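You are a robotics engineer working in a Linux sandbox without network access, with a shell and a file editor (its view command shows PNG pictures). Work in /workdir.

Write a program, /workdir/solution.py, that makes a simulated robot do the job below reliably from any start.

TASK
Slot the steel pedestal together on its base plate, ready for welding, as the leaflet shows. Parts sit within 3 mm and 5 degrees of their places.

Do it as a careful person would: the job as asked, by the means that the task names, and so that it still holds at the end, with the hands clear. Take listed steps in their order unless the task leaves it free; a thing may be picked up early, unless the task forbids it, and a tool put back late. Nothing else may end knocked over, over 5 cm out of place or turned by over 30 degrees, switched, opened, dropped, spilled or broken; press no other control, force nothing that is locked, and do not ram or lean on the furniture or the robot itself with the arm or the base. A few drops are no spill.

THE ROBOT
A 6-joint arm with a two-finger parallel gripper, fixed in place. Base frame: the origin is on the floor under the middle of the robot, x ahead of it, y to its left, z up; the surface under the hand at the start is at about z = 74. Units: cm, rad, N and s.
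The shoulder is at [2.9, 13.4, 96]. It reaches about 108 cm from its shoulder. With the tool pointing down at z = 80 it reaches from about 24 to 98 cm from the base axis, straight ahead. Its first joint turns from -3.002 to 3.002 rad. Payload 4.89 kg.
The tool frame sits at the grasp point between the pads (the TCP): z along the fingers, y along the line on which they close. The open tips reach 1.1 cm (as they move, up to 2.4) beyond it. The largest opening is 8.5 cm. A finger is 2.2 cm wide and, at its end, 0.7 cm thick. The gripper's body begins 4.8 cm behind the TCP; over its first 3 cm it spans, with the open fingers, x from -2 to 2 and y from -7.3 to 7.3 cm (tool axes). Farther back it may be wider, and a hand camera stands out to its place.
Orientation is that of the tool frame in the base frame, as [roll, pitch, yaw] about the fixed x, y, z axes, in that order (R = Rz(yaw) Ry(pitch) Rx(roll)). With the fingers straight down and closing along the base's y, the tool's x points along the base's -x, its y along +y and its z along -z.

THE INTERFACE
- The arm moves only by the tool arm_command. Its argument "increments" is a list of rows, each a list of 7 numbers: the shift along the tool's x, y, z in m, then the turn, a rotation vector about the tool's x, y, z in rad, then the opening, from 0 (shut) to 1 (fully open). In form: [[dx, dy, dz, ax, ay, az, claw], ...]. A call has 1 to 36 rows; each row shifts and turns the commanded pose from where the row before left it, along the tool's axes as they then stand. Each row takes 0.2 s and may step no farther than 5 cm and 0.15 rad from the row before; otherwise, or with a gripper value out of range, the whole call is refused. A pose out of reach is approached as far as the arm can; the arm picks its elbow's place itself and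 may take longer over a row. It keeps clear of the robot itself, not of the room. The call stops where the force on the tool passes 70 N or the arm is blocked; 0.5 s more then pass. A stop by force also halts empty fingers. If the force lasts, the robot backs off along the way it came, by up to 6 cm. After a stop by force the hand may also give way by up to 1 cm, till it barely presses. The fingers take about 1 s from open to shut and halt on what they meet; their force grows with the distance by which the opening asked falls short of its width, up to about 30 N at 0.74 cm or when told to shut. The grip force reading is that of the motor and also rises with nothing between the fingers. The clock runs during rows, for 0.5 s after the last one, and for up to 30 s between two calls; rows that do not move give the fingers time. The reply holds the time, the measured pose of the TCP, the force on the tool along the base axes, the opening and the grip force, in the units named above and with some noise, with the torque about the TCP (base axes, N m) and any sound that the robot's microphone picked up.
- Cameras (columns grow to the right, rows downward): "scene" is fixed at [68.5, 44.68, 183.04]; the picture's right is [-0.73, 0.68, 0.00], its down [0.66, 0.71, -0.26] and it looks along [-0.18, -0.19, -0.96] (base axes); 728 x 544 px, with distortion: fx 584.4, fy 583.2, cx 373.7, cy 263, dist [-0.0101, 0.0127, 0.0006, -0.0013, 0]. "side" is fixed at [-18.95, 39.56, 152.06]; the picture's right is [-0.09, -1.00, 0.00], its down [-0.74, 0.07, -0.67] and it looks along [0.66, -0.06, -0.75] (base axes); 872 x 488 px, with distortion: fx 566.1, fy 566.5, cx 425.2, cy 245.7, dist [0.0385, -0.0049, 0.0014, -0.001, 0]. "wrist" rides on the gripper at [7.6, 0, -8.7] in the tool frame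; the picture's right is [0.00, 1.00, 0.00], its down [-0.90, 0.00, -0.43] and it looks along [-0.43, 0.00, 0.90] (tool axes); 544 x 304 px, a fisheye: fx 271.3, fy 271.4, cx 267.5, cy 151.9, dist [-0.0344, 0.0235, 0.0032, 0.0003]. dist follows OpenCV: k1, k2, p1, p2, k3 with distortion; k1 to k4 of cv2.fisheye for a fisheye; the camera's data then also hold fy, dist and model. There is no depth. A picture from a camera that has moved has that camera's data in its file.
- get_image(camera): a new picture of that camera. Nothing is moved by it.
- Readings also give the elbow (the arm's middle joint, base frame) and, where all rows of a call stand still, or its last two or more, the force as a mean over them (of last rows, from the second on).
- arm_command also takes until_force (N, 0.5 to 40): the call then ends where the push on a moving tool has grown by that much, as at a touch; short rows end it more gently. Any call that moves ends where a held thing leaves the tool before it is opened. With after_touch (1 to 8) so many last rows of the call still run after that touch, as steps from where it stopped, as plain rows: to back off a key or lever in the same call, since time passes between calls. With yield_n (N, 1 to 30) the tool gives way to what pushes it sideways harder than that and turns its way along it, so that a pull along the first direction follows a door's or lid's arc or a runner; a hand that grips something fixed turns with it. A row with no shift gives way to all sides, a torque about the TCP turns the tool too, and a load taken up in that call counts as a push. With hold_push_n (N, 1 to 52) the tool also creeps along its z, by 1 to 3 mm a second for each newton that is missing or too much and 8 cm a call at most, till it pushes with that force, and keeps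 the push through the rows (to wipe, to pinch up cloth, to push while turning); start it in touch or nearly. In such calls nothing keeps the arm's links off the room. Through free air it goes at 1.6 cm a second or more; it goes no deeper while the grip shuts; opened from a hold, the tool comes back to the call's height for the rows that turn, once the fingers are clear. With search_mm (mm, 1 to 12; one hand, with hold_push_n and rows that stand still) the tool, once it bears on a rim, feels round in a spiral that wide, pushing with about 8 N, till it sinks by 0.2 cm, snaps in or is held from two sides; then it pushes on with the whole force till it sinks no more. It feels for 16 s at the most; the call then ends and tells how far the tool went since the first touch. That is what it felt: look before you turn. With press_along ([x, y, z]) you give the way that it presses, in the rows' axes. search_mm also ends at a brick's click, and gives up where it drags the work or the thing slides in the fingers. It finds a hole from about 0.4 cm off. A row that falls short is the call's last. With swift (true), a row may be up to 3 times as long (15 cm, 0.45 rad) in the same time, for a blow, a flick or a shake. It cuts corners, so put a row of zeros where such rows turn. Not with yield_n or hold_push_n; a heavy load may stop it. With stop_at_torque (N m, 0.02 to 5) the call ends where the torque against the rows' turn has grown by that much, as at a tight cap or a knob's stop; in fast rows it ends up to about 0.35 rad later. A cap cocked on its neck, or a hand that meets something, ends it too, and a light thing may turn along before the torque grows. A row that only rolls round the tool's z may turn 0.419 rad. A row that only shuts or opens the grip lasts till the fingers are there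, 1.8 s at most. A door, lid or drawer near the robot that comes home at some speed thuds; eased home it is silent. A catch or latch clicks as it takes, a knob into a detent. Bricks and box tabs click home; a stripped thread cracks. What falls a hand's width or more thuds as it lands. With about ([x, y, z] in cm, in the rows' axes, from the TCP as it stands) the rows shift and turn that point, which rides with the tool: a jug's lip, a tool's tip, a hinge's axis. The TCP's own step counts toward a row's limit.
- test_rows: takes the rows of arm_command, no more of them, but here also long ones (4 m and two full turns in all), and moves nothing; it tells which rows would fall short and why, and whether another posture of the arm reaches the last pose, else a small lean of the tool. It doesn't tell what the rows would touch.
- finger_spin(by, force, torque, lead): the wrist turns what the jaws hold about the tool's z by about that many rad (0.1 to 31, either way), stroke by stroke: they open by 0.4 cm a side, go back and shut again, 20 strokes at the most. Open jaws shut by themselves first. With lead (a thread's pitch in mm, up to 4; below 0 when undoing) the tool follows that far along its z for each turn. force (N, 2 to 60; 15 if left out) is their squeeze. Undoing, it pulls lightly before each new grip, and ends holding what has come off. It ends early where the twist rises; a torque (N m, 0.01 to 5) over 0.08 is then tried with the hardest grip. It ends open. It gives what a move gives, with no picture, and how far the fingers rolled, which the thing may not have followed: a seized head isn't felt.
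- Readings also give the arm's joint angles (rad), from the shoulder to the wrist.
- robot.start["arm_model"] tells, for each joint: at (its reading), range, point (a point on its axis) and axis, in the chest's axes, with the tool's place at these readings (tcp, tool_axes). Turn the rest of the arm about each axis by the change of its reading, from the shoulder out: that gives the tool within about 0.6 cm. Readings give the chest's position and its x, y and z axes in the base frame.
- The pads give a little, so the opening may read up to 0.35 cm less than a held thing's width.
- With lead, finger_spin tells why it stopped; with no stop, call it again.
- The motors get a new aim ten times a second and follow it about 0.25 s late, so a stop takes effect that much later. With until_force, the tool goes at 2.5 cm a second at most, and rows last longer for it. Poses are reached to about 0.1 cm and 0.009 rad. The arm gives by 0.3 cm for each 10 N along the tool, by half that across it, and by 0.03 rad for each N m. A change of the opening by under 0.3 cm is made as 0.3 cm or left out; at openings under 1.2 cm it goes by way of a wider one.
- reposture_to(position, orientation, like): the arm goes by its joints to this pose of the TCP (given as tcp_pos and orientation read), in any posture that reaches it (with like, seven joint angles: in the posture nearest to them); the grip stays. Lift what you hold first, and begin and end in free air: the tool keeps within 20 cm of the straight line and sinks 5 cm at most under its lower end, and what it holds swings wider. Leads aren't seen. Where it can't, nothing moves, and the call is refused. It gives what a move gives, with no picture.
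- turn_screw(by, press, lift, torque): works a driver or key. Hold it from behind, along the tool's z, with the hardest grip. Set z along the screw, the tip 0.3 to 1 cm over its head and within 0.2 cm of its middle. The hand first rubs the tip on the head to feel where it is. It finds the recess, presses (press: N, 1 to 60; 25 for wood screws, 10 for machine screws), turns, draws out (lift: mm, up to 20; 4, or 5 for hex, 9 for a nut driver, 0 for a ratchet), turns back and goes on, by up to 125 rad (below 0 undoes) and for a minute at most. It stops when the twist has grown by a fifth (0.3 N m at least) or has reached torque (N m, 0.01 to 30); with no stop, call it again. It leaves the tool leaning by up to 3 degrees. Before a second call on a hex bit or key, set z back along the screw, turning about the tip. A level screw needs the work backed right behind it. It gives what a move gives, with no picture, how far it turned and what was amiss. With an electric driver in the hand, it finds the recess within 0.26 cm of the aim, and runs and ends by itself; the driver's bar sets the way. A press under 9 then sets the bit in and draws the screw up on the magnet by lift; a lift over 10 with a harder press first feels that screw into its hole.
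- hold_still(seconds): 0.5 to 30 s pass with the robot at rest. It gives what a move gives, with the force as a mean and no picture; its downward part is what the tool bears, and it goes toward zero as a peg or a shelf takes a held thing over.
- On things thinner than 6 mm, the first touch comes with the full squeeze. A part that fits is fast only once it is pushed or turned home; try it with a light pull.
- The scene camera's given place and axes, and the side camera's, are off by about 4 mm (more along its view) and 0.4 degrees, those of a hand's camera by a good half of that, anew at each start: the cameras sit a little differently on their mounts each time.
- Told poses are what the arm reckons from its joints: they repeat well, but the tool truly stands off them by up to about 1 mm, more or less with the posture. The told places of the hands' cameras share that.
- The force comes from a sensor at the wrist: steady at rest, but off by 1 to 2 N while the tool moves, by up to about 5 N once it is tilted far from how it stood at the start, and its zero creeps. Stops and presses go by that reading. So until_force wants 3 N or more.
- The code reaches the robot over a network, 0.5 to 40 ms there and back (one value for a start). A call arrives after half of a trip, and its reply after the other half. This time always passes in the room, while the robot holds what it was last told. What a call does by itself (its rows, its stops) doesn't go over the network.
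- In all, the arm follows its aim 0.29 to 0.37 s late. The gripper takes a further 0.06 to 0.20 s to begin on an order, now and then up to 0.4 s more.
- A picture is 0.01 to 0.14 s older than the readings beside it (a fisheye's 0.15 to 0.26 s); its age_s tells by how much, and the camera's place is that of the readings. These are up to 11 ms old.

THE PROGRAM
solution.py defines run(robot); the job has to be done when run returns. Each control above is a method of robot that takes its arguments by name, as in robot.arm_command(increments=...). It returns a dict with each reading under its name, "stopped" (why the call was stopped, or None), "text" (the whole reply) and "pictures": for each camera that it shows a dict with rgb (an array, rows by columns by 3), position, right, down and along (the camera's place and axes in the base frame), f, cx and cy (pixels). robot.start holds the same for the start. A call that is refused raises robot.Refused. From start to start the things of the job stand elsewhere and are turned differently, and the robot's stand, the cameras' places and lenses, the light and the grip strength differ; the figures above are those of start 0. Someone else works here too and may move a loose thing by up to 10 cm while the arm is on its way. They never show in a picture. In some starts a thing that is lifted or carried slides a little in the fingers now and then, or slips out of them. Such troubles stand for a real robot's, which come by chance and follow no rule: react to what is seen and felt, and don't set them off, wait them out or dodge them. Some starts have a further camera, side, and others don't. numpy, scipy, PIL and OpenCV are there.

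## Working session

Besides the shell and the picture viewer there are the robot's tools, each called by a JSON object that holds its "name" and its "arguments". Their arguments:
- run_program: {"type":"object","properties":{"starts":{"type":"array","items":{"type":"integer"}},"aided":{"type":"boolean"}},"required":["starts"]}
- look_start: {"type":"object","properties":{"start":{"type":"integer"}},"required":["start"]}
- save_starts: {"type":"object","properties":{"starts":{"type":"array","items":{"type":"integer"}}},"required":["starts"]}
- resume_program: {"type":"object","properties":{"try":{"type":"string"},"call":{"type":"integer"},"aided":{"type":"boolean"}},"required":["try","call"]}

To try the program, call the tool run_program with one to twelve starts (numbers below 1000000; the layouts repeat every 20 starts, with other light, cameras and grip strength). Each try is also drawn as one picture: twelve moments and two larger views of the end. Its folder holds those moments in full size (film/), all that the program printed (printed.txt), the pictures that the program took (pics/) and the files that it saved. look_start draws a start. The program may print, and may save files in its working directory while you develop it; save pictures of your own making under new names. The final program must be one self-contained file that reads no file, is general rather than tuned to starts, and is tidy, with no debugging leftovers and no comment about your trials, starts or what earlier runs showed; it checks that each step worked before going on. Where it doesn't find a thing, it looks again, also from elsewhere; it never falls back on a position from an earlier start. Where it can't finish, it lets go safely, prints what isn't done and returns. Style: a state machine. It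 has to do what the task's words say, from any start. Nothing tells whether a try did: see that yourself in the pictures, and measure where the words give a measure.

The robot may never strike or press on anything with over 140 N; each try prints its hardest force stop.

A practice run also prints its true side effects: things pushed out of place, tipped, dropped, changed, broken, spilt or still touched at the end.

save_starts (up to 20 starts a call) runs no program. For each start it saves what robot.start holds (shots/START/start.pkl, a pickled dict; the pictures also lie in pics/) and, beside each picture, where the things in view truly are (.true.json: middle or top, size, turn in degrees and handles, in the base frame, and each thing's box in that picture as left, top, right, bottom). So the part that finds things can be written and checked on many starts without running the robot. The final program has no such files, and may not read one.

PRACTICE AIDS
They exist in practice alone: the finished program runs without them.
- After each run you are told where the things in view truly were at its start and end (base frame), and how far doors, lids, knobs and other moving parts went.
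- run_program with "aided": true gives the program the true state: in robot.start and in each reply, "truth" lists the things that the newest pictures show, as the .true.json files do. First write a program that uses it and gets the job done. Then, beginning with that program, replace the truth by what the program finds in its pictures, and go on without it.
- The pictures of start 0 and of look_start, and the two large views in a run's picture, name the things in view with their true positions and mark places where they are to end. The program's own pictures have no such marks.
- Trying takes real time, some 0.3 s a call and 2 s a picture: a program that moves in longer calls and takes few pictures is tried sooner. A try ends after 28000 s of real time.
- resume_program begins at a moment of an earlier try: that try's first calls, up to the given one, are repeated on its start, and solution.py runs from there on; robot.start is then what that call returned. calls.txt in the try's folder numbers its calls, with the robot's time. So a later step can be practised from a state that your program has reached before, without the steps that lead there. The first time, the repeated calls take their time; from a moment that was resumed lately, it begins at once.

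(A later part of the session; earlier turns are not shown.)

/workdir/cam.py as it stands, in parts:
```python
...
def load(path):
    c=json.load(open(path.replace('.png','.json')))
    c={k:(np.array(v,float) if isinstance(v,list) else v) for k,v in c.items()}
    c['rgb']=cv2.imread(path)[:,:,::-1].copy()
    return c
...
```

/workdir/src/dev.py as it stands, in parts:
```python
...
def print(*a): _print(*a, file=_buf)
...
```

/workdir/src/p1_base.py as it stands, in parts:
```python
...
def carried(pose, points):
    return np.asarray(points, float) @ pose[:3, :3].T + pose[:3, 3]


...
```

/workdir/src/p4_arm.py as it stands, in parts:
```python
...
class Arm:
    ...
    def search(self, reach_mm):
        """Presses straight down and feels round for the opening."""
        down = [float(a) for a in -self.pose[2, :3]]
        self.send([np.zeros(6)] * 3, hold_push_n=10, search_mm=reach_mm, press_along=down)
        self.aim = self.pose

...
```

```bash
cd /workdir && sed -n 1,140p runs/010_start4/full.txt | cut -c1-170
```

```text
== survey  call 0 t=0.0 w=8.53
     find_fixture ([46.5, 49.5, 0.0], [-45.0, 0.0, 0.0], 0.9)
   [3] pic wrist tcp [-0.04, -8.03, 35.98] 
   [4] pic scene tcp [-0.04, -8.03, 35.98] 
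   [5] pic side tcp [-0.04, -8.03, 35.98] 
     find_leaflet ([-12.6, 12.6, 0.0], [-6.0, 0.0, 0.0], 0.72)
== calibrate  call 5 t=7.8 w=8.53
   [7] pic wrist tcp [-0.01, -4.48, 17.44] 
     fit_edges ([-0.597, -0.024, 1.33, -0.007, -0.0, -0.0, 0.0, 0.0, 0.0, 0.0], 0.93)
     fit_edges ([-0.671, 0.063, 1.199, -0.006, -0.0, -0.0, 0.0, 0.0, 0.0, 0.0], 0.96)
   [9] pic wrist tcp [-3.83, 0.01, 14.8] 
   [11] pic wrist tcp [-1.17, 0.0, 9.4] 
   [13] pic wrist tcp [-13.69, -1.43, 11.19] 
   [15] pic wrist tcp [12.3, -1.45, 11.19] 
   [17] pic wrist tcp [2.39, -0.54, 14.84] 
   [19] pic wrist tcp [-0.15, -0.08, 9.43] 
   [21] pic wrist tcp [-0.66, -0.11, 8.48] 
   BIAS [0.103, -0.003, 0.0]
   [24] t=40.7 ['until_force'] at [-0.58, 0.14, 3.42] F [0.2, -0.5, 1.1] M [0.07, 0.01, 0.02] w 0.0 | r 17: F
     fit_edges ([-0.797, 0.262, 1.05, -0.001, 0.033, 0.186, 0.17, -0.004, 0.002, 0.002], 0.96)
== choose  call 25 t=41.6 w=0.0
== approach long web call 25 t=41.6 w=0.0
   [27] pic wrist tcp [-28.06, 2.05, 15.46] TRUE-exp [-0.05, -0.16, -0.05] at [-28.05, 1.84, 3.65] yaw -45.0 tilt 0
     fit_edges ([-0.017, -0.006, -0.001, 0.003, 0.0, -0.0], 0.9)
   [29] pic wrist tcp [-28.06, 2.07, 10.09] TRUE-exp [-0.04, -0.15, -0.05] at [-28.05, 1.84, 3.65] yaw -45.0 tilt 0
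     fit_edges ([0.013, 0.002, -0.0, 0.002, 0.0, -0.0], 0.91)
== grasp long web call 29 t=47.8 w=2.02
   [32] t=52.3 ['until_force'] at [-28.02, 1.98, 5.63] F [0.6, -0.2, 0.1] M [0.03, 0.07, 0.02] w 2.02 | None
   [34] pic wrist tcp [-28.02, 1.97, 5.63] TRUE-exp [-0.04, -0.13, -0.05] at [-28.05, 1.84, 3.65] yaw -45.0 tilt 0
     fit_edges ([0.013, 0.051, 0.001, 0.0, 0.0, -0.0], 0.78)
== carry long web call 35 t=55.7 w=0.4
   [37] pic wrist tcp [0.0, 1.89, 8.55] TRUE-exp [-0.14, -0.11, 0.03] at [-0.12, 1.79, 6.65] yaw -45.0 tilt 0
     fit_edges ([0.004, 0.05, -0.0, -0.0, 0.0, 0.0], 0.85)
== insert long web call 37 t=59.0 w=0.4
   [40] t=64.0 ['until_force'] at [-0.04, 1.98, 5.21] F [-0.2, -0.2, -2.4] M [-0.03, 0.02, 0.04] w 0.4 | r 9: F
   [41] pic wrist tcp [-0.04, 1.98, 5.21] TRUE-exp [-0.09, -0.05, -0.03] at [-0.12, 1.93, 3.25] yaw -45.0 tilt 0
     fit_edges ([-0.009, 0.066, -0.0, 0.0, 0.0, -0.0], 0.81)
== release long web call 41 t=64.0 w=0.4
== inspect long web call 43 t=66.7 w=1.4
   [45] pic wrist tcp [-0.06, 2.06, 15.53] TRUE-exp [-0.02, -0.12, -0.03] at [-0.05, 1.86, 3.25] yaw -45.0 tilt 0
== choose long web call 45 t=68.3 w=1.4
== approach long web call 45 t=68.3 w=1.4
   [47] pic wrist tcp [-28.04, 7.02, 15.41] TRUE-exp [-0.13, -0.14, -0.05] at [-28.13, 6.86, 3.65] yaw -45.0 tilt 0
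     fit_edges ([-0.028, -0.027, -0.0, -0.0, -0.0, -0.0], 0.88)
   [49] pic wrist tcp [-28.05, 7.02, 10.05] TRUE-exp [-0.1, -0.11, -0.05] at [-28.13, 6.86, 3.65] yaw -45.0 tilt 0
     fit_edges ([0.007, 0.002, -0.001, -0.001, -0.0, -0.0], 0.89)
== grasp long web call 49 t=73.2 w=2.02
   [52] t=77.7 ['until_force'] at [-28.03, 6.96, 5.56] F [0.1, 0.3, -0.3] M [-0.04, -0.01, 0.01] w 2.02 | None
   [54] pic wrist tcp [-28.03, 6.95, 5.66] TRUE-exp [-0.11, -0.09, -0.05] at [-28.13, 6.86, 3.65] yaw -45.0 tilt 0
     fit_edges ([0.039, 0.043, -0.001, 0.0, 0.0, -0.0], 0.86)
== carry long web call 55 t=81.0 w=0.4
   [57] pic wrist tcp [-0.01, -2.04, 8.75] TRUE-exp [-0.05, -0.06, -0.04] at [-0.05, -2.1, 6.75] yaw -45.0 tilt 0
     fit_edges ([0.057, 0.006, -0.001, 0.0, 0.0, -0.0], 0.88)
== insert long web call 57 t=84.4 w=0.4
   [59] t=88.7 ['until_force'] at [-0.01, -2.02, 5.27] F [0.5, 0.4, -2.3] M [-0.05, 0.06, 0.03] w 0.4 | r 9: F
   [60] pic wrist tcp [-0.01, -2.02, 5.27] TRUE-exp [-0.05, -0.08, -0.06] at [-0.05, -2.1, 3.25] yaw -45.0 tilt 0
     fit_edges ([0.062, 0.032, -0.001, 0.0, 0.0, -0.0], 0.87)
== release long web call 60 t=88.7 w=0.4
== inspect long web call 62 t=91.3 w=1.4
   [64] pic wrist tcp [-0.0, -2.0, 15.49] TRUE-exp [-0.05, -0.08, -0.06] at [-0.05, -2.1, 3.25] yaw -45.0 tilt 0
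== choose long web call 64 t=93.0 w=1.4
== approach cross rib call 64 t=93.0 w=1.4
   [66] pic wrist tcp [24.54, -2.88, 15.45] TRUE-exp [-0.08, -0.07, -0.05] at [24.42, -3.07, 2.85] yaw -45.0 tilt 0
     fit_edges ([0.044, -0.032, 0.0, -0.002, -0.0, -0.0], 1.0)
   [68] pic wrist tcp [24.54, -2.97, 9.1] TRUE-exp [-0.13, -0.04, -0.05] at [24.42, -3.07, 2.85] yaw -45.0 tilt 0
     fit_edges ([0.002, 0.018, -0.0, -0.002, 0.0, 0.0], 0.94)
== grasp cross rib call 68 t=97.6 w=2.02
   [73] t=104.3 ['until_force'] at [24.55, -3.03, 4.56] F [0.5, 0.4, 0.1] M [-0.07, 0.06, 0.02] w 2.02 | None
   [75] pic wrist tcp [24.55, -3.03, 4.57] TRUE-exp [-0.12, -0.04, -0.05] at [24.42, -3.07, 2.85] yaw -45.0 tilt 0
     fit_edges ([0.023, 0.003, -0.001, 0.0, 0.0, -0.0], 1.0)
== carry cross rib call 76 t=107.7 w=0.4
   [78] pic wrist tcp [-0.05, -0.04, 12.66] TRUE-exp [-0.14, -0.09, -2.04] at [-0.19, -0.12, 8.95] yaw 45.0 tilt 0
     fit_edges ([0.104, 0.004, -0.0, -0.0, 0.0, -0.0], 0.56)
== insert cross rib call 78 t=112.0 w=0.4
   [80] t=115.6 ['until_force'] at [-0.04, 0.59, 9.59] F [0.4, -0.7, 0.7] M [0.06, 0.06, 0.01] w 0.4 | r 9: F
   SWEEP [-1.0, 0.0, 0.0] 0.4 moved [0.14, -0.01, -0.01] calls 17 F [-0.8, 0.9, 0.8]
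   [98] t=131.9 ['until_force'] at [0.09, 0.59, 9.58] F [-0.6, 0.7, 1.2] M [0.03, 0.0, 0.0] w 0.4 | r 3: F
   SWEEP [-1.0, 0.0, 0.0] 0.8 moved [0.42, -0.01, -0.01] calls 32 F [-3.4, 3.4, -0.3]
   [131] t=161.3 ['until_force'] at [0.5, 0.58, 9.57] F [-0.9, 1.0, -0.4] M [0.01, 0.0, 0.0] w 0.4 | r 3: F
   [132] pic wrist tcp [0.5, 0.58, 9.57] TRUE-exp [-0.11, -0.14, -1.95] at [0.37, 0.45, 5.95] yaw 45.0 tilt 1
     fit_edges ([0.181, 0.004, -0.0, -0.0, 0.0, -0.0], 0.53)
== carry cross rib call 133 t=163.6 w=0.4
   [135] pic wrist tcp [0.09, 0.03, 12.71] TRUE-exp [-0.15, -0.15, -1.99] at [-0.05, -0.12, 9.05] yaw 45.0 tilt 1
     fit_edges ([0.073, 0.038, -0.0, -0.0, -0.0, 0.0], 0.58)
== insert cross rib call 135 t=165.3 w=0.4
   [140] t=171.1 ['until_force'] at [0.0, 0.48, 10.73] F [-0.1, -0.5, 0.9] M [0.07, -0.01, 0.01] w 0.4 | r 4: F
   SWEEP [-1.0, 0.0, 0.0] 0.4 moved [0.38, -0.21, -0.32] calls 17 F [0.7, 0.5, -2.2]
   [158] t=188.7 ['until_force'] at [0.35, 0.19, 8.03] F [-0.4, 0.1, -1.3] M [-0.05, -0.02, 0.03] w 0.4 | None
   [163] t=196.1 ['until_force'] at [-0.14, -0.01, 5.74] F [1.4, -1.1, -0.5] M [0.04, 0.01, 0.03] w 0.4 | r 13: F
   SWEEP [0.0, 1.0, 0.0] 0.4 moved [0.02, -0.02, -0.04] calls 17 F [0.8, 1.2, -1.0]
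   [181] t=212.3 ['until_force'] at [-0.12, -0.04, 5.7] F [-0.1, 0.4, -0.2] M [0.02, -0.12, 0.03] w 0.4 | r 3: F
   SWEEP [0.0, 1.0, 0.0] 0.8 moved [0.03, -0.25, 0.14] calls 32 F [1.9, 2.7, -2.7]
   [214] t=242.0 ['until_force'] at [-0.09, -0.25, 5.72] F [2.7, 3.0, -1.7] M [-0.05, 0.01, 0.01] w 0.4 | r 4: F
   [215] pic wrist tcp [-0.09, -0.25, 5.72] TRUE-exp [-0.11, -0.15, -0.6] at [-0.19, -0.4, 3.45] yaw 45.0 tilt 0
     fit_edges ([0.278, -0.015, 0.0, 0.0, -0.0, 0.0], 0.75)
== carry cross rib call 216 t=245.8 w=0.4
   [218] pic wrist tcp [-0.08, 0.02, 12.79] TRUE-exp [-0.05, -0.2, -0.67] at [-0.12, -0.19, 10.45] yaw 45.0 tilt 0
     fit_edges ([-0.0, -0.027, -0.0, -0.0, -0.0, 0.0], 0.67)
== insert cross rib call 218 t=247.4 w=0.4
   [221] t=253.0 ['until_force'] at [-0.02, 0.6, 8.38] F [-0.1, -0.1, 3.8] M [0.03, 0.01, 0.03] w 0.4 | None
   [226] t=258.4 ['until_force'] at [-0.01, 0.05, 8.37] F [0.6, 0.2, 1.2] M [0.0, 0.1, 0.01] w 0.4 | r 3: F
   SWEEP [0.0, 1.0, 0.0] 0.4 moved [-0.01, -0.22, -0.36] calls 16 F [-0.6, -1.0, -0.9]
   [243] t=275.6 ['until_force'] at [-0.03, -0.14, 5.72] F [0.2, -0.5, 0.2] M [0.02, 0.07, 0.02] w 0.4 | r 13: F
   SWEEP [0.0, 1.0, 0.0] 0.8 moved [0.04, -0.24, 0.13] calls 32 F [1.5, 2.5, -0.5]
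   [276] t=305.4 ['until_force'] at [0.03, -0.31, 5.72] F [0.0, -0.1, 0.4] M [0.1, -0.07, 0.03] w 0.4 | r 4: F
   [277] pic wrist tcp [0.03, -0.31, 5.72] TRUE-exp [-0.15, -0.18, -0.6] at [-0.12, -0.47, 3.45] yaw 45.0 tilt 0
     fit_edges ([0.131, -0.005, -0.0, -0.0, -0.0, 0.0], 0.72)
== release cross rib call 277 t=305.4 w=0.4
== inspect cross rib call 279 t=308.0 w=1.4
   [281] pic wrist tcp [0.03, -0.41, 15.49] TRUE-exp [-0.15, -0.18, -0.6] at [-0.12, -0.47, 3.45] yaw 45.0 tilt 0
== choose cross rib call 281 t=309.5 w=1.4
== approach cross rib call 281 t=309.5 w=1.4
   [283] pic wrist tcp [24.5, 1.96, 15.54] TRUE-exp [-0.09, -0.12, -0.05] at [24.41, 1.88, 2.85] yaw -45.0 tilt 0
     fit_edges ([0.039, 0.026, 0.0, 0.002, -0.0, -0.0], 1.0)
   [285] pic wrist tcp [24.54, 1.95, 9.08] TRUE-exp [-0.13, -0.15, -0.05] at [24.41, 1.88, 2.85] yaw -45.0 tilt 0
     fit_edges ([0.009, -0.012, -0.0, -0.001, 0.0, -0.0], 0.92)
== grasp cross rib call 285 t=315.2 w=2.02
   [288] t=319.7 ['until_force'] at [24.54, 2.02, 4.66] F [-0.3, -0.2, 0.4] M [0.03, -0.05, 0.03] w 2.02 | None
   [290] pic wrist tcp [24.54, 2.02, 4.65] TRUE-exp [-0.13, -0.14, -0.05] at [24.41, 1.88, 2.85] yaw -45.0 tilt 0
     fit_edges ([0.01, 0.03, -0.001, 0.0, 0.0, -0.0], 1.0)
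== carry cross rib call 291 t=322.9 w=0.4
   [293] pic wrist tcp [-5.49, -0.06, 12.76] TRUE-exp [-0.15, -0.14, -0.26] at [-5.64, -0.2, 10.75] yaw 45.0 tilt 0
     fit_edges ([-0.214, 0.012, -0.0, -0.0, 0.0, -0.0], 0.86)
== insert cross rib call 293 t=327.2 w=0.4
   [295] t=331.9 ['until_force'] at [-5.5, 0.6, 8.38] F [-0.4, -0.1, 1.0] M [0.01, -0.04, 0.02] w 0.4 | r 12: F
   [297] t=334.2 ['until_force'] at [-5.49, -0.0, 7.97] F [0.7, 0.1, 0.0] M [0.02, 0.11, 0.03] w 0.4 | r 4: F
   SWEEP [0.0, 1.0, 0.0] 0.4 moved [0.01, -0.35, -0.25] calls 16 F [-0.5, 0.7, -1.8]
   [314] t=351.2 ['until_force'] at [-5.49, -0.34, 5.48] F [-0.7, -0.2, 0.8] M [0.12, -0.19, 0.03] w 0.4 | r 12: F
   [315] pic wrist tcp [-5.49, -0.34, 5.48] TRUE-exp [-0.14, -0.15, -0.28] at [-5.64, -0.48, 3.45] yaw 45.0 tilt 0
     fit_edges ([-0.112, -0.002, -0.0, -0.0, -0.0, -0.0], 0.89)
== release cross rib call 315 t=351.2 w=0.4
== inspect cross rib call 317 t=353.8 w=1.4
   [319] pic wrist tcp [-5.48, -0.36, 15.51] TRUE-exp [-0.14, -0.15, -0.28] at [-5.64, -0.48, 3.45] yaw 45.0 tilt 0
== choose cross rib call 319 t=355.5 w=1.4
== approach cross rib call 319 t=355.5 w=1.4
   [321] pic wrist tcp [24.49, 7.07, 15.55] TRUE-exp [-0.09, -0.18, -0.05] at [24.41, 6.82, 2.85] yaw -45.0 tilt 0
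     fit_edges ([0.032, -0.016, -0.0, 0.001, 0.0, -0.0], 1.0)
   [323] pic wrist tcp [24.52, 7.02, 9.18] TRUE-exp [-0.12, -0.16, -0.05] at [24.41, 6.82, 2.85] yaw -45.0 tilt 0
     fit_edges ([0.004, -0.013, -0.0, 0.002, 0.0, -0.0], 0.96)
== grasp cross rib call 323 t=361.2 w=2.02
```

```bash
cd /workdir && cat > sum.py <<'EOF'
import sys,re
for name in sys.argv[1:]:
    print('#####',name)
    st=None
    for l in open(f'runs/{name}/full.txt'):
        l=l.rstrip()
        m=re.match(r'== (\w+) (.*?) ?call (\d+)',l)
        if m: st,kind=m[1],m[2]; continue
        m=re.search(r'\[(\d+)\] pic wrist tcp (\[.*?\]) TRUE-exp (\[.*?\]) at (\[.*?\]) yaw (\S+) tilt (\S+)',l)
        if m and st in('grasp','carry','inspect'):
            print(f'{st[:5]} {m[3] if st!="inspect" else m[4]} t{m[6]}',end=' | ' if st!='inspect' else f' {kind} [{m[1]}]\n')
        if l.startswith('trouble'): print('\n',l[:100])
EOF
python3 sum.py 010_start4 010_start11 010_start12 010_start6 010_start2
```

```text
##### 010_start4
grasp [-0.04, -0.13, -0.05] t0 | carry [-0.14, -0.11, 0.03] t0 | inspe [-0.05, 1.86, 3.25] t0 long web [45]
grasp [-0.11, -0.09, -0.05] t0 | carry [-0.05, -0.06, -0.04] t0 | inspe [-0.05, -2.1, 3.25] t0 long web [64]
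grasp [-0.12, -0.04, -0.05] t0 | carry [-0.14, -0.09, -2.04] t0 | carry [-0.15, -0.15, -1.99] t1 | carry [-0.05, -0.2, -0.67] t0 | inspe [-0.12, -0.47, 3.45] t0 cross rib [281]
grasp [-0.13, -0.14, -0.05] t0 | carry [-0.15, -0.14, -0.26] t0 | inspe [-5.64, -0.48, 3.45] t0 cross rib [319]
grasp [-0.14, -0.03, -0.05] t1 | carry [-0.06, -0.1, -0.07] t1 | inspe [5.39, -0.47, 3.45] t0 cross rib [359]
grasp [-0.1, -0.14, -0.1] t0 | carry [-0.1, -0.13, -0.09] t0 | inspe [7.66, -0.33, 2.95] t0 end plate [383]
grasp [-0.06, -0.11, -0.1] t0 | carry [-0.1, -0.05, -0.09] t0 | inspe [-7.9, -0.34, 2.95] t0 end plate [405]
grasp [-0.12, -0.05, -0.0] t0 | carry [-0.09, -0.09, -0.07] t0 | inspe [-0.19, -0.4, 6.15] t0 top plate [426]
grasp [-0.12, -0.14, 0.17] t0 | carry [-0.09, -0.16, 0.07] t0 | inspe [-2.95, -0.33, 6.75] t0 wide bush [454]
grasp [-0.14, -0.14, 0.07] t0 | carry [-0.1, -0.12, 0.11] t0 | inspe [2.49, -0.4, 6.75] t0 wide bush [477]
grasp [-0.29, -0.13, -0.05] t0 | carry [-0.08, -0.28, -1.41] t0 | carry [-0.09, -0.28, -0.68] t0 | carry [-0.12, -0.35, -0.69] t0 | inspe [6.95, -0.47, 7.85] t0 lifting lug [520]
grasp [-0.33, -0.14, -0.05] t0 | carry [-0.09, -0.42, -0.02] t0 | inspe [-7.12, -0.41, 7.85] t0 lifting lug [539]
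grasp [-0.11, -0.13, 0.03] t0 | carry [-0.13, -0.16, 0.0] t0 | inspe [-10.38, 4.82, 1.25] t0 corner boss [561]
grasp [-0.1, -0.14, -0.02] t0 | carry [-0.09, -0.16, -0.04] t0 | inspe [10.13, 4.84, 1.25] t0 corner boss [581]
grasp [-0.09, -0.12, -0.1] t0 | carry [-0.06, -0.17, -0.07] t0 | inspe [-10.51, -5.64, 1.25] t0 corner boss [601]
grasp [-0.11, -0.15, -0.0] t0 | carry [-0.09, -0.15, 0.01] t0 | inspe [10.13, -5.63, 1.25] t0 corner boss [625]
##### 010_start11
grasp [0.07, 0.02, -0.02] t0 | carry [0.1, 0.05, 0.05] t0 | inspe [-0.0, 2.1, 3.28] t0 long web [43]
grasp [0.11, 0.09, -0.02] t0 | carry [0.08, 0.08, -0.01] t1 | inspe [0.06, -1.93, 3.28] t0 long web [62]
grasp [0.05, 0.08, -0.02] t0 | carry [0.03, 0.05, -0.43] t0 | carry [0.1, 0.07, -0.46] t0 | carry [0.02, 0.06, -0.5] t0 | inspe [0.14, -0.3, 3.48] t0 cross rib [249]
grasp [0.0, -0.02, -0.02] t0 | carry [0.04, -0.0, -0.02] t0 | inspe [-5.45, -0.23, 3.48] t0 cross rib [287]
grasp [0.1, 0.05, -0.02] t0 | carry [0.04, 0.07, 0.02] t0 | inspe [5.65, -0.3, 3.48] t0 cross rib [324]
grasp [0.09, 0.03, -0.07] t0 | carry [0.05, 0.01, 0.01] t0 | inspe [7.91, -0.16, 2.98] t0 end plate [349]
grasp [0.01, 0.04, -0.07] t0 | carry [0.01, -0.0, 0.02] t0 | inspe [-7.64, -0.15, 2.98] t0 end plate [374]
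grasp [0.03, 0.07, 0.03] t0 | carry [0.01, 0.07, -0.03] t0 | inspe [-0.01, -0.16, 6.18] t0 top plate [399]
grasp [0.02, 0.05, 0.14] t0 | carry [0.07, 0.06, 0.05] t0 | inspe [-2.69, -0.16, 6.78] t0 wide bush [427]
grasp [0.08, 0.09, 0.11] t0 | carry [0.05, 0.03, 0.06] t0 | inspe [2.75, -0.23, 6.78] t0 wide bush [448]
grasp [-0.13, 0.03, -0.02] t0 | carry [0.12, -0.11, -1.98] t1 | carry [0.04, -0.16, -0.87] t1 | carry [0.03, -0.12, -0.8] t0 | inspe [6.99, -0.37, 7.88] t0 lifting lug [496]
grasp [-0.17, 0.03, -0.02] t0 | carry [0.07, -0.18, -0.01] t0 | inspe [-6.94, -0.16, 7.88] t0 lifting lug [518]
grasp [0.05, 0.06, -0.1] t0 | carry [0.09, 0.04, -0.07] t0 | inspe [-10.26, 5.01, 1.28] t0 corner boss [543]
grasp [0.05, 0.06, 0.15] t0 | carry [-0.01, 0.06, 0.07] t0 | inspe [10.39, 4.86, 1.28] t0 corner boss [568]
grasp [0.07, 0.08, -0.12] t0 | carry [0.07, 0.06, -0.07] t0 | inspe [-10.26, -5.32, 1.28] t0 corner boss [591]
grasp [0.09, 0.03, -0.05] t0 | carry [0.04, 0.08, 0.03] t0 | inspe [10.32, -5.54, 1.28] t0 corner boss [616]
##### 010_start12
grasp [0.02, 0.04, -0.02] t0 | carry [0.02, 0.03, 0.05] t0 | inspe [-0.08, 1.97, 3.28] t0 long web [47]
grasp [-0.06, 0.08, -0.02] t0 | carry [-0.03, 0.03, -0.02] t0 | inspe [-0.08, -2.13, 3.28] t0 long web [69]
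grasp [-0.02, 0.06, -0.02] t0 | carry [-0.02, 0.06, -0.02] t0 | inspe [-0.08, -0.15, 3.48] t0 cross rib [111]
grasp [-0.02, 0.04, -0.02] t1 | carry [-0.07, -0.0, -0.06] t0 | inspe [-5.6, -0.01, 3.48] t0 cross rib [139]
grasp [-0.07, 0.04, -0.02] t0 | 
 trouble: stopped in row 6: the held thing left the tool; the commanded pose is now the measured one
grasp [-0.09, 0.05, -0.07] t0 | carry [-0.07, -0.02, -1.95] t0 | carry [-0.08, -0.06, -1.89] t1 | carry [-0.07, -0.05, -1.79] t1 | inspe [11.52, -0.16, 1.18] t90 end plate [205]
grasp [-0.04, 0.06, -0.07] t0 | carry [-0.06, 0.01, -0.06] t0 | inspe [-7.86, -0.01, 2.98] t0 end plate [227]
grasp [-0.08, 0.0, -0.07] t0 | carry [-0.08, -0.01, 0.01] t0 | inspe [-0.08, -0.15, 6.28] t0 top plate [249]
grasp [0.03, -0.09, 0.23] t0 | carry [-0.05, -0.03, -0.37] t0 | inspe [-2.77, -0.01, 6.78] t0 wide bush [278]
grasp [-0.08, -0.02, 0.16] t0 | carry [-0.02, -0.05, 0.09] t0 | inspe [2.68, -0.08, 6.78] t0 wide bush [296]
grasp [-0.1, 0.09, -0.02] t0 | carry [-0.05, -0.02, 0.02] t0 | inspe [6.92, -0.09, 7.88] t0 lifting lug [320]
grasp [-0.35, 0.05, -0.02] t0 | carry [-0.07, -0.29, -1.23] t0 | carry [-0.04, -0.21, -0.6] t14 | carry [-0.02, -0.17, -0.58] t14 | inspe [-7.08, 0.06, 8.18] t13 lifting lug [369]
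grasp [-0.0, -0.06, 0.21] t0 | carry [-0.03, -0.0, 0.16] t0 | inspe [10.18, 5.0, 1.28] t0 corner boss [392]
grasp [-0.03, 0.02, 0.02] t0 | carry [-0.03, -0.03, 0.05] t0 | inspe [-10.4, 5.09, 1.28] t0 corner boss [416]
grasp [-0.04, 0.05, 0.02] t0 | carry [0.01, 0.07, -0.02] t0 | inspe [10.1, -5.39, 1.28] t0 corner boss [441]
grasp [-0.01, 0.02, 0.13] t0 | carry [-0.05, 0.06, 0.08] t0 | inspe [-10.55, -5.24, 1.28] t0 corner boss [464]
##### 010_start6
grasp [0.13, -0.04, -0.03] t0 | carry [0.12, -0.03, 0.04] t0 | inspe [0.02, 1.9, 3.27] t0 long web [49]
grasp [0.13, -0.05, -0.03] t0 | carry [0.07, -0.06, -0.04] t0 | inspe [0.09, -1.99, 3.27] t0 long web [69]
grasp [0.04, -0.08, -0.03] t0 | carry [0.14, -0.11, -0.03] t1 | inspe [0.16, -0.08, 3.47] t0 cross rib [93]
grasp [0.03, -0.07, -0.03] t0 | carry [0.11, -0.1, -0.03] t0 | inspe [-5.35, -0.08, 3.47] t0 cross rib [116]
grasp [0.12, -0.08, -0.03] t0 | carry [0.02, -0.06, -0.02] t0 | inspe [5.61, 0.0, 3.47] t0 cross rib [139]
grasp [0.11, -0.01, -0.08] t0 | carry [0.05, -0.05, -0.11] t0 | inspe [7.8, -0.07, 2.97] t0 end plate [163]
grasp [0.16, -0.04, -0.08] t0 | carry [0.14, -0.06, -0.0] t0 | inspe [-7.69, -0.02, 2.97] t0 end plate [184]
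grasp [0.07, -0.03, 0.02] t0 | carry [0.14, -0.06, -0.07] t0 | inspe [0.09, -0.01, 6.17] t0 top plate [203]
grasp [0.06, -0.08, -0.02] t0 | carry [0.11, -0.02, -0.0] t0 | inspe [-2.59, -0.01, 6.77] t0 wide bush [233]
grasp [0.07, -0.11, 0.07] t0 | carry [0.08, 0.01, 0.06] t0 | inspe [2.85, -0.07, 6.77] t0 wide bush [254]
grasp [-0.19, -0.08, -0.03] t0 | carry [0.12, -0.34, 0.02] t0 | carry [0.05, -0.37, -0.0] t1 | carry [0.03, -0.37, -0.03] t0 | inspe [7.16, 0.0, 8.17] t14 lifting lug [299]
grasp [-0.2, -0.03, -0.03] t0 | carry [0.14, -0.43, -0.05] t0 | inspe [-7.05, -0.09, 7.87] t0 lifting lug [324]
grasp [0.24, -0.02, -0.18] t0 | carry [0.06, 0.09, -0.11] t0 | inspe [-10.24, 5.21, 1.27] t0 corner boss [345]
grasp [0.12, -0.12, 0.16] t0 | carry [0.04, -0.05, 0.12] t1 | inspe [10.34, 5.17, 1.27] t0 corner boss [363]
grasp [0.11, 0.02, -0.12] t0 | carry [0.17, -0.01, -0.02] t0 | inspe [-10.22, -5.25, 1.27] t0 corner boss [381]
grasp [0.13, -0.0, -0.05] t0 | carry [0.04, -0.0, -0.15] t0 | inspe [10.28, -5.22, 1.27] t0 corner boss [400]
##### 010_start2
grasp [0.01, 0.09, -0.01] t0 | carry [0.01, 0.03, -0.01] t0 | inspe [0.0, 2.11, 3.29] t0 long web [46]
grasp [0.0, 0.09, -0.01] t0 | carry [-0.02, 0.11, 0.02] t0 | inspe [-0.07, -1.92, 3.29] t0 long web [67]
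grasp [0.0, 0.1, -0.01] t0 | carry [-0.02, 0.07, 0.01] t0 | inspe [0.0, 0.13, 3.49] t0 cross rib [90]
grasp [0.06, 0.05, -0.01] t0 | carry [-0.01, 0.07, -0.03] t0 | inspe [-5.44, 0.06, 3.49] t0 cross rib [113]
grasp [-0.03, 0.09, -0.01] t0 | carry [-0.01, 0.02, -0.34] t0 | inspe [5.45, 0.05, 3.49] t0 cross rib [135]
grasp [0.05, 0.11, -0.06] t0 | carry [-0.0, 0.06, 0.04] t0 | inspe [7.78, 0.12, 2.99] t0 end plate [158]
grasp [0.01, 0.08, -0.06] t0 | carry [-0.01, 0.1, -0.07] t0 | inspe [-7.78, 0.14, 2.99] t0 end plate [180]
grasp [-0.01, -0.02, 0.04] t0 | carry [-0.02, 0.11, -0.2] t3 | inspe [0.0, 0.13, 6.19] t0 top plate [198]
grasp [-0.02, 0.04, 0.22] t0 | carry [0.02, 0.03, 0.23] t0 | inspe [-2.75, 0.06, 6.79] t0 wide bush [229]
grasp [0.02, -0.0, 0.18] t0 | carry [0.02, 0.09, 0.17] t0 | inspe [2.76, 0.05, 6.79] t0 wide bush [247]
grasp [-0.11, 0.07, -0.01] t0 | carry [0.01, -0.1, 0.0] t0 | inspe [7.0, 0.05, 7.89] t0 lifting lug [267]
grasp [-0.08, 0.1, -0.01] t0 | carry [0.01, -0.04, -0.01] t0 | inspe [-6.86, 0.06, 7.89] t0 lifting lug [288]
grasp [-0.02, 0.08, -0.05] t0 | 
 trouble: stopped in row 11: the held thing left the tool; the commanded pose is now the measured one
grasp [0.05, 0.06, 0.07] t0 | carry [0.02, 0.11, 0.02] t0 | inspe [-10.24, 5.3, 1.29] t0 corner boss [333]
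grasp [0.01, 0.07, -0.04] t0 | carry [0.06, 0.08, 0.05] t0 | inspe [10.4, 5.28, 1.29] t0 corner boss [356]
grasp [0.04, 0.1, 0.14] t0 | carry [-0.02, 0.12, 0.08] t0 | inspe [-10.33, -5.09, 1.29] t0 corner boss [374]
```

```bash
cd /workdir && cat > cw.py <<'EOF'
import sys; exec(open('lg.py').read())
for name in sys.argv[1:]:
    L=pickle.load(open(f'runs/{name}/log.pkl','rb')); F=L[-1]['frame']
    last={}
    print('##',name)
    for e in L:
        T=e['truth']
        if not T: continue
        T=T['things'] if isinstance(T,dict) else T
        for t in T:
            k=t.get('id',t['name']); c=carried(inv(F),t['centre']) if 'centre' in t else None
            if c is None: continue
            if k in last and norm(c-last[k][0])>0.25 and not (e['kind'] and e['kind'] in t['name'] and e['state'] in('carry','insert','inspect','grasp')):
                print('  ',k,last[k][1],'->',e['n'],e['state'],e['kind'],last[k][0],c,t['yaw'],t['tilt'])
            last[k]=(c,e['n'])
EOF
python3 - <<'EOF'
import pickle
L=pickle.load(open('/workdir/runs/010_start2/log.pkl','rb'))
T=L[1]['truth']; print(type(T)); 
for t in (T['things'] if isinstance(T,dict) else T): print(t)
EOF
```

```text
<class 'list'>
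{'name': 'long web', 'centre': [31.1, 60.8, 77.7], 'size': [15.0, 0.4, 6.4], 'yaw': -45.0, 'tilt': 0, 'foot_top_z': [74.5, 80.9]}
{'name': 'long web', 'centre': [27.6, 57.3, 77.7], 'size': [15.0, 0.4, 6.4], 'yaw': -45.0, 'tilt': 0, 'foot_top_z': [74.5, 80.9]}
{'name': 'cross rib', 'centre': [68.2, 23.7, 76.9], 'size': [11.0, 0.4, 5.0], 'yaw': -45.0, 'tilt': 0, 'foot_top_z': [74.4, 79.4]}
{'name': 'cross rib', 'centre': [64.7, 20.2, 76.9], 'size': [11.0, 0.4, 5.0], 'yaw': -45.0, 'tilt': 0, 'foot_top_z': [74.4, 79.4]}
{'name': 'cross rib', 'centre': [61.2, 16.6, 76.9], 'size': [11.0, 0.4, 5.0], 'yaw': -45.0, 'tilt': 0, 'foot_top_z': [74.4, 79.4]}
{'name': 'end plate', 'centre': [19.1, 55.9, 77.4], 'size': [5.8, 0.4, 5.9], 'yaw': -45.0, 'tilt': 0, 'foot_top_z': [74.5, 80.4]}
{'name': 'end plate', 'centre': [26.2, 48.8, 77.4], 'size': [5.8, 0.4, 5.9], 'yaw': -45.0, 'tilt': 0, 'foot_top_z': [74.5, 80.4]}
{'name': 'slotted top plate', 'centre': [59.0, 7.4, 76.6], 'size': [17.0, 5.6, 0.5], 'yaw': -45.0, 'tilt': 0, 'foot_top_z': [76.4, 76.9]}
{'name': 'wide bush', 'centre': [52.0, 49.1, 75.2], 'size': [2.5, 2.5, 2.5], 'yaw': 174.0, 'tilt': 0, 'foot_top_z': [74.0, 76.5]}
{'name': 'wide bush', 'centre': [82.2, 30.6, 75.2], 'size': [2.5, 2.5, 2.5], 'yaw': -117.0, 'tilt': 0, 'foot_top_z': [74.0, 76.5]}
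{'name': 'lifting lug', 'centre': [15.2, 50.6, 76.8], 'size': [3.0, 0.4, 3.8], 'yaw': -45.0, 'tilt': 0, 'foot_top_z': [74.9, 78.7]}
{'name': 'lifting lug', 'centre': [20.9, 44.9, 76.8], 'size': [3.0, 0.4, 3.8], 'yaw': -45.0, 'tilt': 0, 'foot_top_z': [74.9, 78.7]}
{'name': 'corner boss', 'centre': [39.4, 25.8, 75.2], 'size': [2.0, 2.0, 2.5], 'yaw': -24.0, 'tilt': 0, 'foot_top_z': [74.0, 76.5]}
{'name': 'corner boss', 'centre': [84.3, 11.5, 75.2], 'size': [2.0, 2.0, 2.5], 'yaw': 65.0, 'tilt': 0, 'foot_top_z': [74.0, 76.5]}
{'name': 'corner boss', 'centre': [53.7, 2.0, 75.2], 'size': [2.0, 2.0, 2.5], 'yaw': -159.0, 'tilt': 0, 'foot_top_z': [74.0, 76.5]}
{'name': 'corner boss', 'centre': [69.5, 31.7, 75.2], 'size': [2.0, 2.0, 2.5], 'yaw': -105.0, 'tilt': 0, 'foot_top_z': [74.0, 76.5]}
```

```bash
cd /workdir && cat > cw.py <<'EOF'
import sys; exec(open('lg.py').read())
names=set()
for name in sys.argv[1:]:
    L=pickle.load(open(f'runs/{name}/log.pkl','rb')); F=L[-1]['frame']
    known=[]; print('##',name); seen=0
    for e in L:
        T=e['truth']
        if not T: continue
        for t in T:
            names.add(t['name'])
            c=carried(inv(F),t['centre'])
            if not any(n==t['name'] and norm(c-q)<0.25 for n,q in known):
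                mine=(e['kind'] and e['kind'] in t['name'] and e['state'] in('carry','insert','inspect','grasp'))
                if e['n']>6 and not mine: print('  new',t['name'],e['n'],e['state'],e['kind'],c.round(1),t['yaw'],t['tilt'])
                known.append((t['name'],c))
print(names)
EOF
python3 cw.py 009_start0 009_start1 010_start2 010_start3 010_start5 010_start6 010_start8 010_start9 010_start10 010_start12 010_start13 010_start14; cat shots/0/pics/*scene*.true.json | head -c 1500
```

```text
## 009_start0
  new slotted top plate 232 insert wide bush [-0.1 -0.   7.7] -47.0 11
  new slotted top plate 236 inspect wide bush [-0.4 -0.   7.6] -47.0 10
## 009_start1
## 010_start2
  new corner boss 302 recover corner boss [20.8  8.3  2.4] 41.0 90
## 010_start3
## 010_start5
## 010_start6
## 010_start8
## 010_start9
## 010_start10
## 010_start12
## 010_start13
## 010_start14
  new wide bush 237 approach wide bush [ 54.8 -11.7   1.2] -104.0 0
{'cross rib', 'end plate', 'corner boss', 'lifting lug', 'slotted top plate', 'long web', 'wide bush'}
{"time_s": 0.0, "things": [{"name": "long web", "centre": [31.1, 60.8, 77.7], "size": [15.0, 0.4, 6.4], "yaw": -45.0, "tilt": 0, "foot_top_z": [74.5, 80.9], "box": [544, 336, 637, 344]}, {"name": "long web", "centre": [27.6, 57.3, 77.7], "size": [15.0, 0.4, 6.4], "yaw": -45.0, "tilt": 0, "foot_top_z": [74.5, 80.9], "box": [543, 309, 635, 318]}, {"name": "cross rib", "centre": [68.2, 23.7, 76.9], "size": [11.0, 0.4, 5.0], "yaw": -45.0, "tilt": 0, "foot_top_z": [74.4, 79.4], "box": [271, 329, 331, 337]}, {"name": "cross rib", "centre": [64.7, 20.2, 76.9], "size": [11.0, 0.4, 5.0], "yaw": -45.0, "tilt": 0, "foot_top_z": [74.4, 79.4], "box": [273, 302, 332, 310]}, {"name": "cross rib", "centre": [61.2, 16.6, 76.9], "size": [11.0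, 0.4, 5.0], "yaw": -45.0, "tilt": 0, "foot_top_z": [74.4, 79.4], "box": [275, 275, 334, 285]}, {"name": "end plate", "centre": [19.1, 55.9, 77.4], "size": [5.8, 0.4, 5.9], "yaw": -45.0, "tilt": 0, "foot_top_z": [74.5, 80.4], "box": [592, 272, 633, 281]}, {"name": "end plate", "centre": [26.2, 48.8, 77.4], "size": [5.8, 0.4, 5.9], "yaw": -45.0, "tilt": 0, "foot_top_z": [74.5, 80.4], "box": [539, 270, 579, 280]}, {"name": "slotted top plate", "centre": [59.0, 7.4, 76.6], "size": [17.0, 5.6, 0.5], "yaw": -45.0, "tilt": 0, "foot_top_z": [76.4, 76.9], "box": [234, 224, 325, 255]}, {"name": "wide bush", "centre": [40.1, 27.2, 75.2], "size": [2.5, 2.5, 2.5], "yaw": -39.0, "tilt": 0, "foot_top_z": [74.0, 76.5], "box": [415, 240, 429, 255]}, {"name": "wide bush", 
```

```bash
cd /workdir && python3 sum.py 009_start0 009_start1 010_start14 | cut -c1-200; grep -n -A14 "== grasp top plate" runs/009_start0/full.txt | cut -c1-170; grep -n -B12 -A25 "\[237\]" runs/010_start14/full.txt | cut -c1-150
```

```text
##### 009_start0
209-== insert wide bush call 223 t=323.4 w=2.48
210-   [228] t=330.8 ['until_force'] at [-2.75, -0.03, 8.91] F [-1.7, 0.6, 0.8] M [-0.16, -0.19, 0.03] w 2.48 | r 9: F
211-   [229] pic wrist tcp [-2.75, -0.03, 8.91] TRUE-exp [0.1, 0.04, 0.08] at [-2.65, 0.04, 6.87] yaw 72.0 tilt 0
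212-     fit_edges ([-0.007, -0.014, -0.081, -0.0, 0.0, 0.0], 0.72)
213-== release wide bush call 229 t=330.8 w=2.48
214-== inspect wide bush call 231 t=333.4 w=3.47
215-   [233] pic wrist tcp [-2.73, -0.08, 15.46] TRUE-exp [0.1, 0.04, -0.02] at [-2.65, 0.04, 6.77] yaw 72.0 tilt 0
216-== choose wide bush call 233 t=334.9 w=3.47
217-== approach wide bush call 233 t=334.9 w=3.47
218-   [235] pic wrist tcp [45.78, -13.17, 15.55] TRUE-exp [0.16, 0.31, -0.03] at [45.92, -12.93, 1.17] yaw -105.0 tilt 0
219-     fit_edges ([45.823, -13.055, 2.45, 1.201], 0.97)
220-     fit_edges ([45.824, -13.055, 2.45, 1.199], 0.97)
221:   [237] pic wrist tcp [45.83, -13.07, 7.79] TRUE-exp [9.01, 1.39, -0.03] at [54.83, -11.67, 1.17] yaw -104.0 tilt 0
222-== choose wide bush call 237 t=341.0 w=4.08
223-== scan  call 237 t=341.0 w=4.08
224-   [239] pic wrist tcp [5.0, -3.04, 32.02] 
225-   [240] pic scene tcp [5.0, -3.04, 32.02] 
226-   [241] pic side tcp [5.0, -3.04, 32.02] 
227-   [243] pic wrist tcp [40.03, -2.95, 32.05] 
228-   [244] pic scene tcp [40.03, -2.95, 32.05] 
229-   [245] pic side tcp [40.03, -2.95, 32.05] 
230-== choose  call 245 t=348.6 w=8.51
231-== approach wide bush call 245 t=348.6 w=8.51
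232-   [247] pic wrist tcp [54.58, -11.45, 15.57] TRUE-exp [0.31, -0.23, -0.03] at [54.83, -11.67, 1.17] yaw -104.0 tilt 0
233-     fit_edges ([54.764, -11.786, 2.45, 1.199], 0.97)
234-     fit_edges ([54.763, -11.786, 2.45, 1.197], 0.97)
235-   [249] pic wrist tcp [54.78, -11.77, 7.83] TRUE-exp [0.07, 0.12, -0.03] at [54.83, -11.67, 1.17] yaw -104.0 tilt 0
236-     fit_edges ([54.772, -11.777, 2.408, 1.211], 0.99)
237-     fit_edges ([54.774, -11.786, 2.438, 1.205], 0.99)
238-== grasp wide bush call 249 t=355.1 w=4.13
239-   [251] t=358.6 ['until_force'] at [54.82, -11.73, 3.36] F [-1.1, 0.7, 0.3] M [-0.1, -0.15, 0.02] w 4.13 | None
240-   [253] pic wrist tcp [54.82, -11.73, 3.36] TRUE-exp [0.08, 0.04, 0.11] at [54.9, -11.74, 1.27] yaw -104.0 tilt 0
241-     fit_edges ([0.01, 0.006, -0.014, -0.0, -0.0, 0.0], 0.67)
242-== carry wide bush call 254 t=362.1 w=2.48
243-   [256] pic wrist tcp [2.69, -0.01, 12.48] TRUE-exp [0.04, 0.1, 0.09] at [2.73, 0.04, 10.37] yaw -104.0 tilt 0
244-     fit_edges ([-0.02, 0.014, -0.007, -0.0, -0.0, 0.0], 0.69)
245-== insert wide bush call 256 t=366.9 w=2.48
246-   [259] t=372.2 ['until_force'] at [2.74, 0.09, 8.94] F [-0.5, 0.3, 0.7] M [-0.09, -0.03, 0.01] w 2.48 | r 9: FTraceback (most recent call last):
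  File "/workdir/sum.py", line 5, in <module>
    for l in open(f'runs/{name}/full.txt'):
             ~~~~^^^^^^^^^^^^^^^^^^^^^^^^^
FileNotFoundError: [Errno 2] No such file or directory: 'runs/009_start0/full.txt'
grep: runs/009_start0/full.txt: No such file or directory
```

```bash
cd /workdir && ls runs/009_start0 | head; grep -n -A32 "== grasp top plate" runs/009_start0/printed.txt | cut -c1-170; ls runs/009_start0/film runs/010_start12/film
```

```text
calls.txt
film
film.png
log.pkl
pics
printed.txt
solution.py
175:== grasp top plate call 183 t=392.2 w=7.2
176-   [185] t=395.6 ['until_force'] at [31.0, -11.24, 3.74] F [0.0, -0.4, 0.6] M [0.07, 0.0, 0.01] w 7.2 | None
177-   [187] pic wrist tcp [30.99, -11.25, 3.74] TRUE-exp [0.05, -0.03, 0.06] at [29.48, -11.29, 2.71] yaw -45.0 tilt 0
178-     fit_edges ([-0.016, 0.01, 0.007, -0.0, 0.0, -0.0], np.float64(0.99))
179-== carry top plate call 188 t=398.9 w=5.6
180-   [190] pic wrist tcp [1.58, -0.01, 10.3] TRUE-exp [0.06, 0.08, 0.0] at [0.09, 0.06, 9.21] yaw -45.0 tilt 0
181-     fit_edges ([0.007, 0.025, -0.03, 0.0, 0.0, 0.002], np.float64(0.88))
182-== insert top plate call 190 t=402.6 w=5.6
183-   [195] t=408.4 ['until_force'] at [1.52, -0.07, 7.98] F [0.3, -0.5, -3.3] M [0.04, 0.01, -0.01] w 5.56 | stopped in row 5: the force on the tool changed by as much 
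184-   [196] t=425.9 ['hold_push_n', 'search_mm', 'press_along'] at [1.66, -0.22, 7.82] F [-1.4, 2.7, 4.8] M [0.09, -0.04, -0.12] w 5.56 | None
185-   [197] t=442.8 ['hold_push_n', 'search_mm', 'press_along'] at [1.79, -0.12, 7.84] F [-2.0, 2.2, 5.5] M [0.1, 0.01, 0.13] w 5.56 | None
186-   [198] t=459.7 ['hold_push_n', 'search_mm', 'press_along'] at [1.28, -0.37, 7.79] F [-1.2, -5.2, 5.7] M [0.26, -0.09, 0.0] w 5.56 | None
187-   [199] pic wrist tcp [1.28, -0.37, 7.79] TRUE-exp [-0.13, 0.03, 1.01] at [-0.41, -0.29, 7.71] yaw -46.0 tilt 10
188-     fit_edges ([-0.153, -0.067, 0.733, -0.007, -0.103, -0.001], np.float64(0.56))
189-== release top plate call 199 t=459.7 w=5.56
190-== inspect top plate call 201 t=463.2 w=6.64
191-   [203] pic wrist tcp [1.18, -0.27, 15.21] TRUE-exp [-0.2, -0.04, 0.91] at [-0.48, -0.36, 7.61] yaw -46.0 tilt 10
192-== choose top plate call 203 t=464.7 w=6.64
193-== scan  call 203 t=464.7 w=6.64
194-   [205] pic wrist tcp [5.0, -2.78, 31.66] 
195-   [206] pic scene tcp [5.0, -2.78, 31.66] 
196-   [207] pic side tcp [5.0, -2.78, 31.66] 
197-   [209] pic wrist tcp [39.97, -2.83, 31.66] 
198-   [210] pic scene tcp [39.97, -2.83, 31.66] 
199-   [211] pic side tcp [39.97, -2.83, 31.66] 
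200-== choose  call 211 t=472.4 w=8.52
201-== approach wide bush call 211 t=472.4 w=8.52
202-   [213] pic wrist tcp [1.49, -10.51, 15.18] TRUE-exp [0.64, 0.18, 0.01] at [2.12, -10.42, 1.21] yaw -39.0 tilt 0
203-     fit_edges ([2.061, -10.388, 2.45, 1.203], np.float64(1.0))
204-     fit_edges ([2.062, -10.388, 2.45, 1.201], np.float64(1.0))
205-   [215] pic wrist tcp [2.02, -10.29, 7.53] TRUE-exp [0.06, -0.03, 0.01] at [2.12, -10.42, 1.21] yaw -39.0 tilt 0
206-     fit_edges ([2.056, -10.35, 2.323, 1.22], np.float64(0.9))
207-     fit_edges ([2.056, -10.354, 2.333, 1.218], np.float64(0.9))
runs/009_start0/film:
00_0s.png
01_23s.png
02_49s.png
03_65s.png
04_105s.png
05_152s.png
06_199s.png
07_255s.png
08_325s.png
09_381s.png
10_469s.png
11_563s.png

runs/010_start12/film:
00_0s.png
01_34s.png
02_60s.png
03_116s.png
04_149s.png
05_208s.png
06_250s.png
07_383s.png
08_467s.png
09_630s.png
10_750s.png
11_838s.png
```

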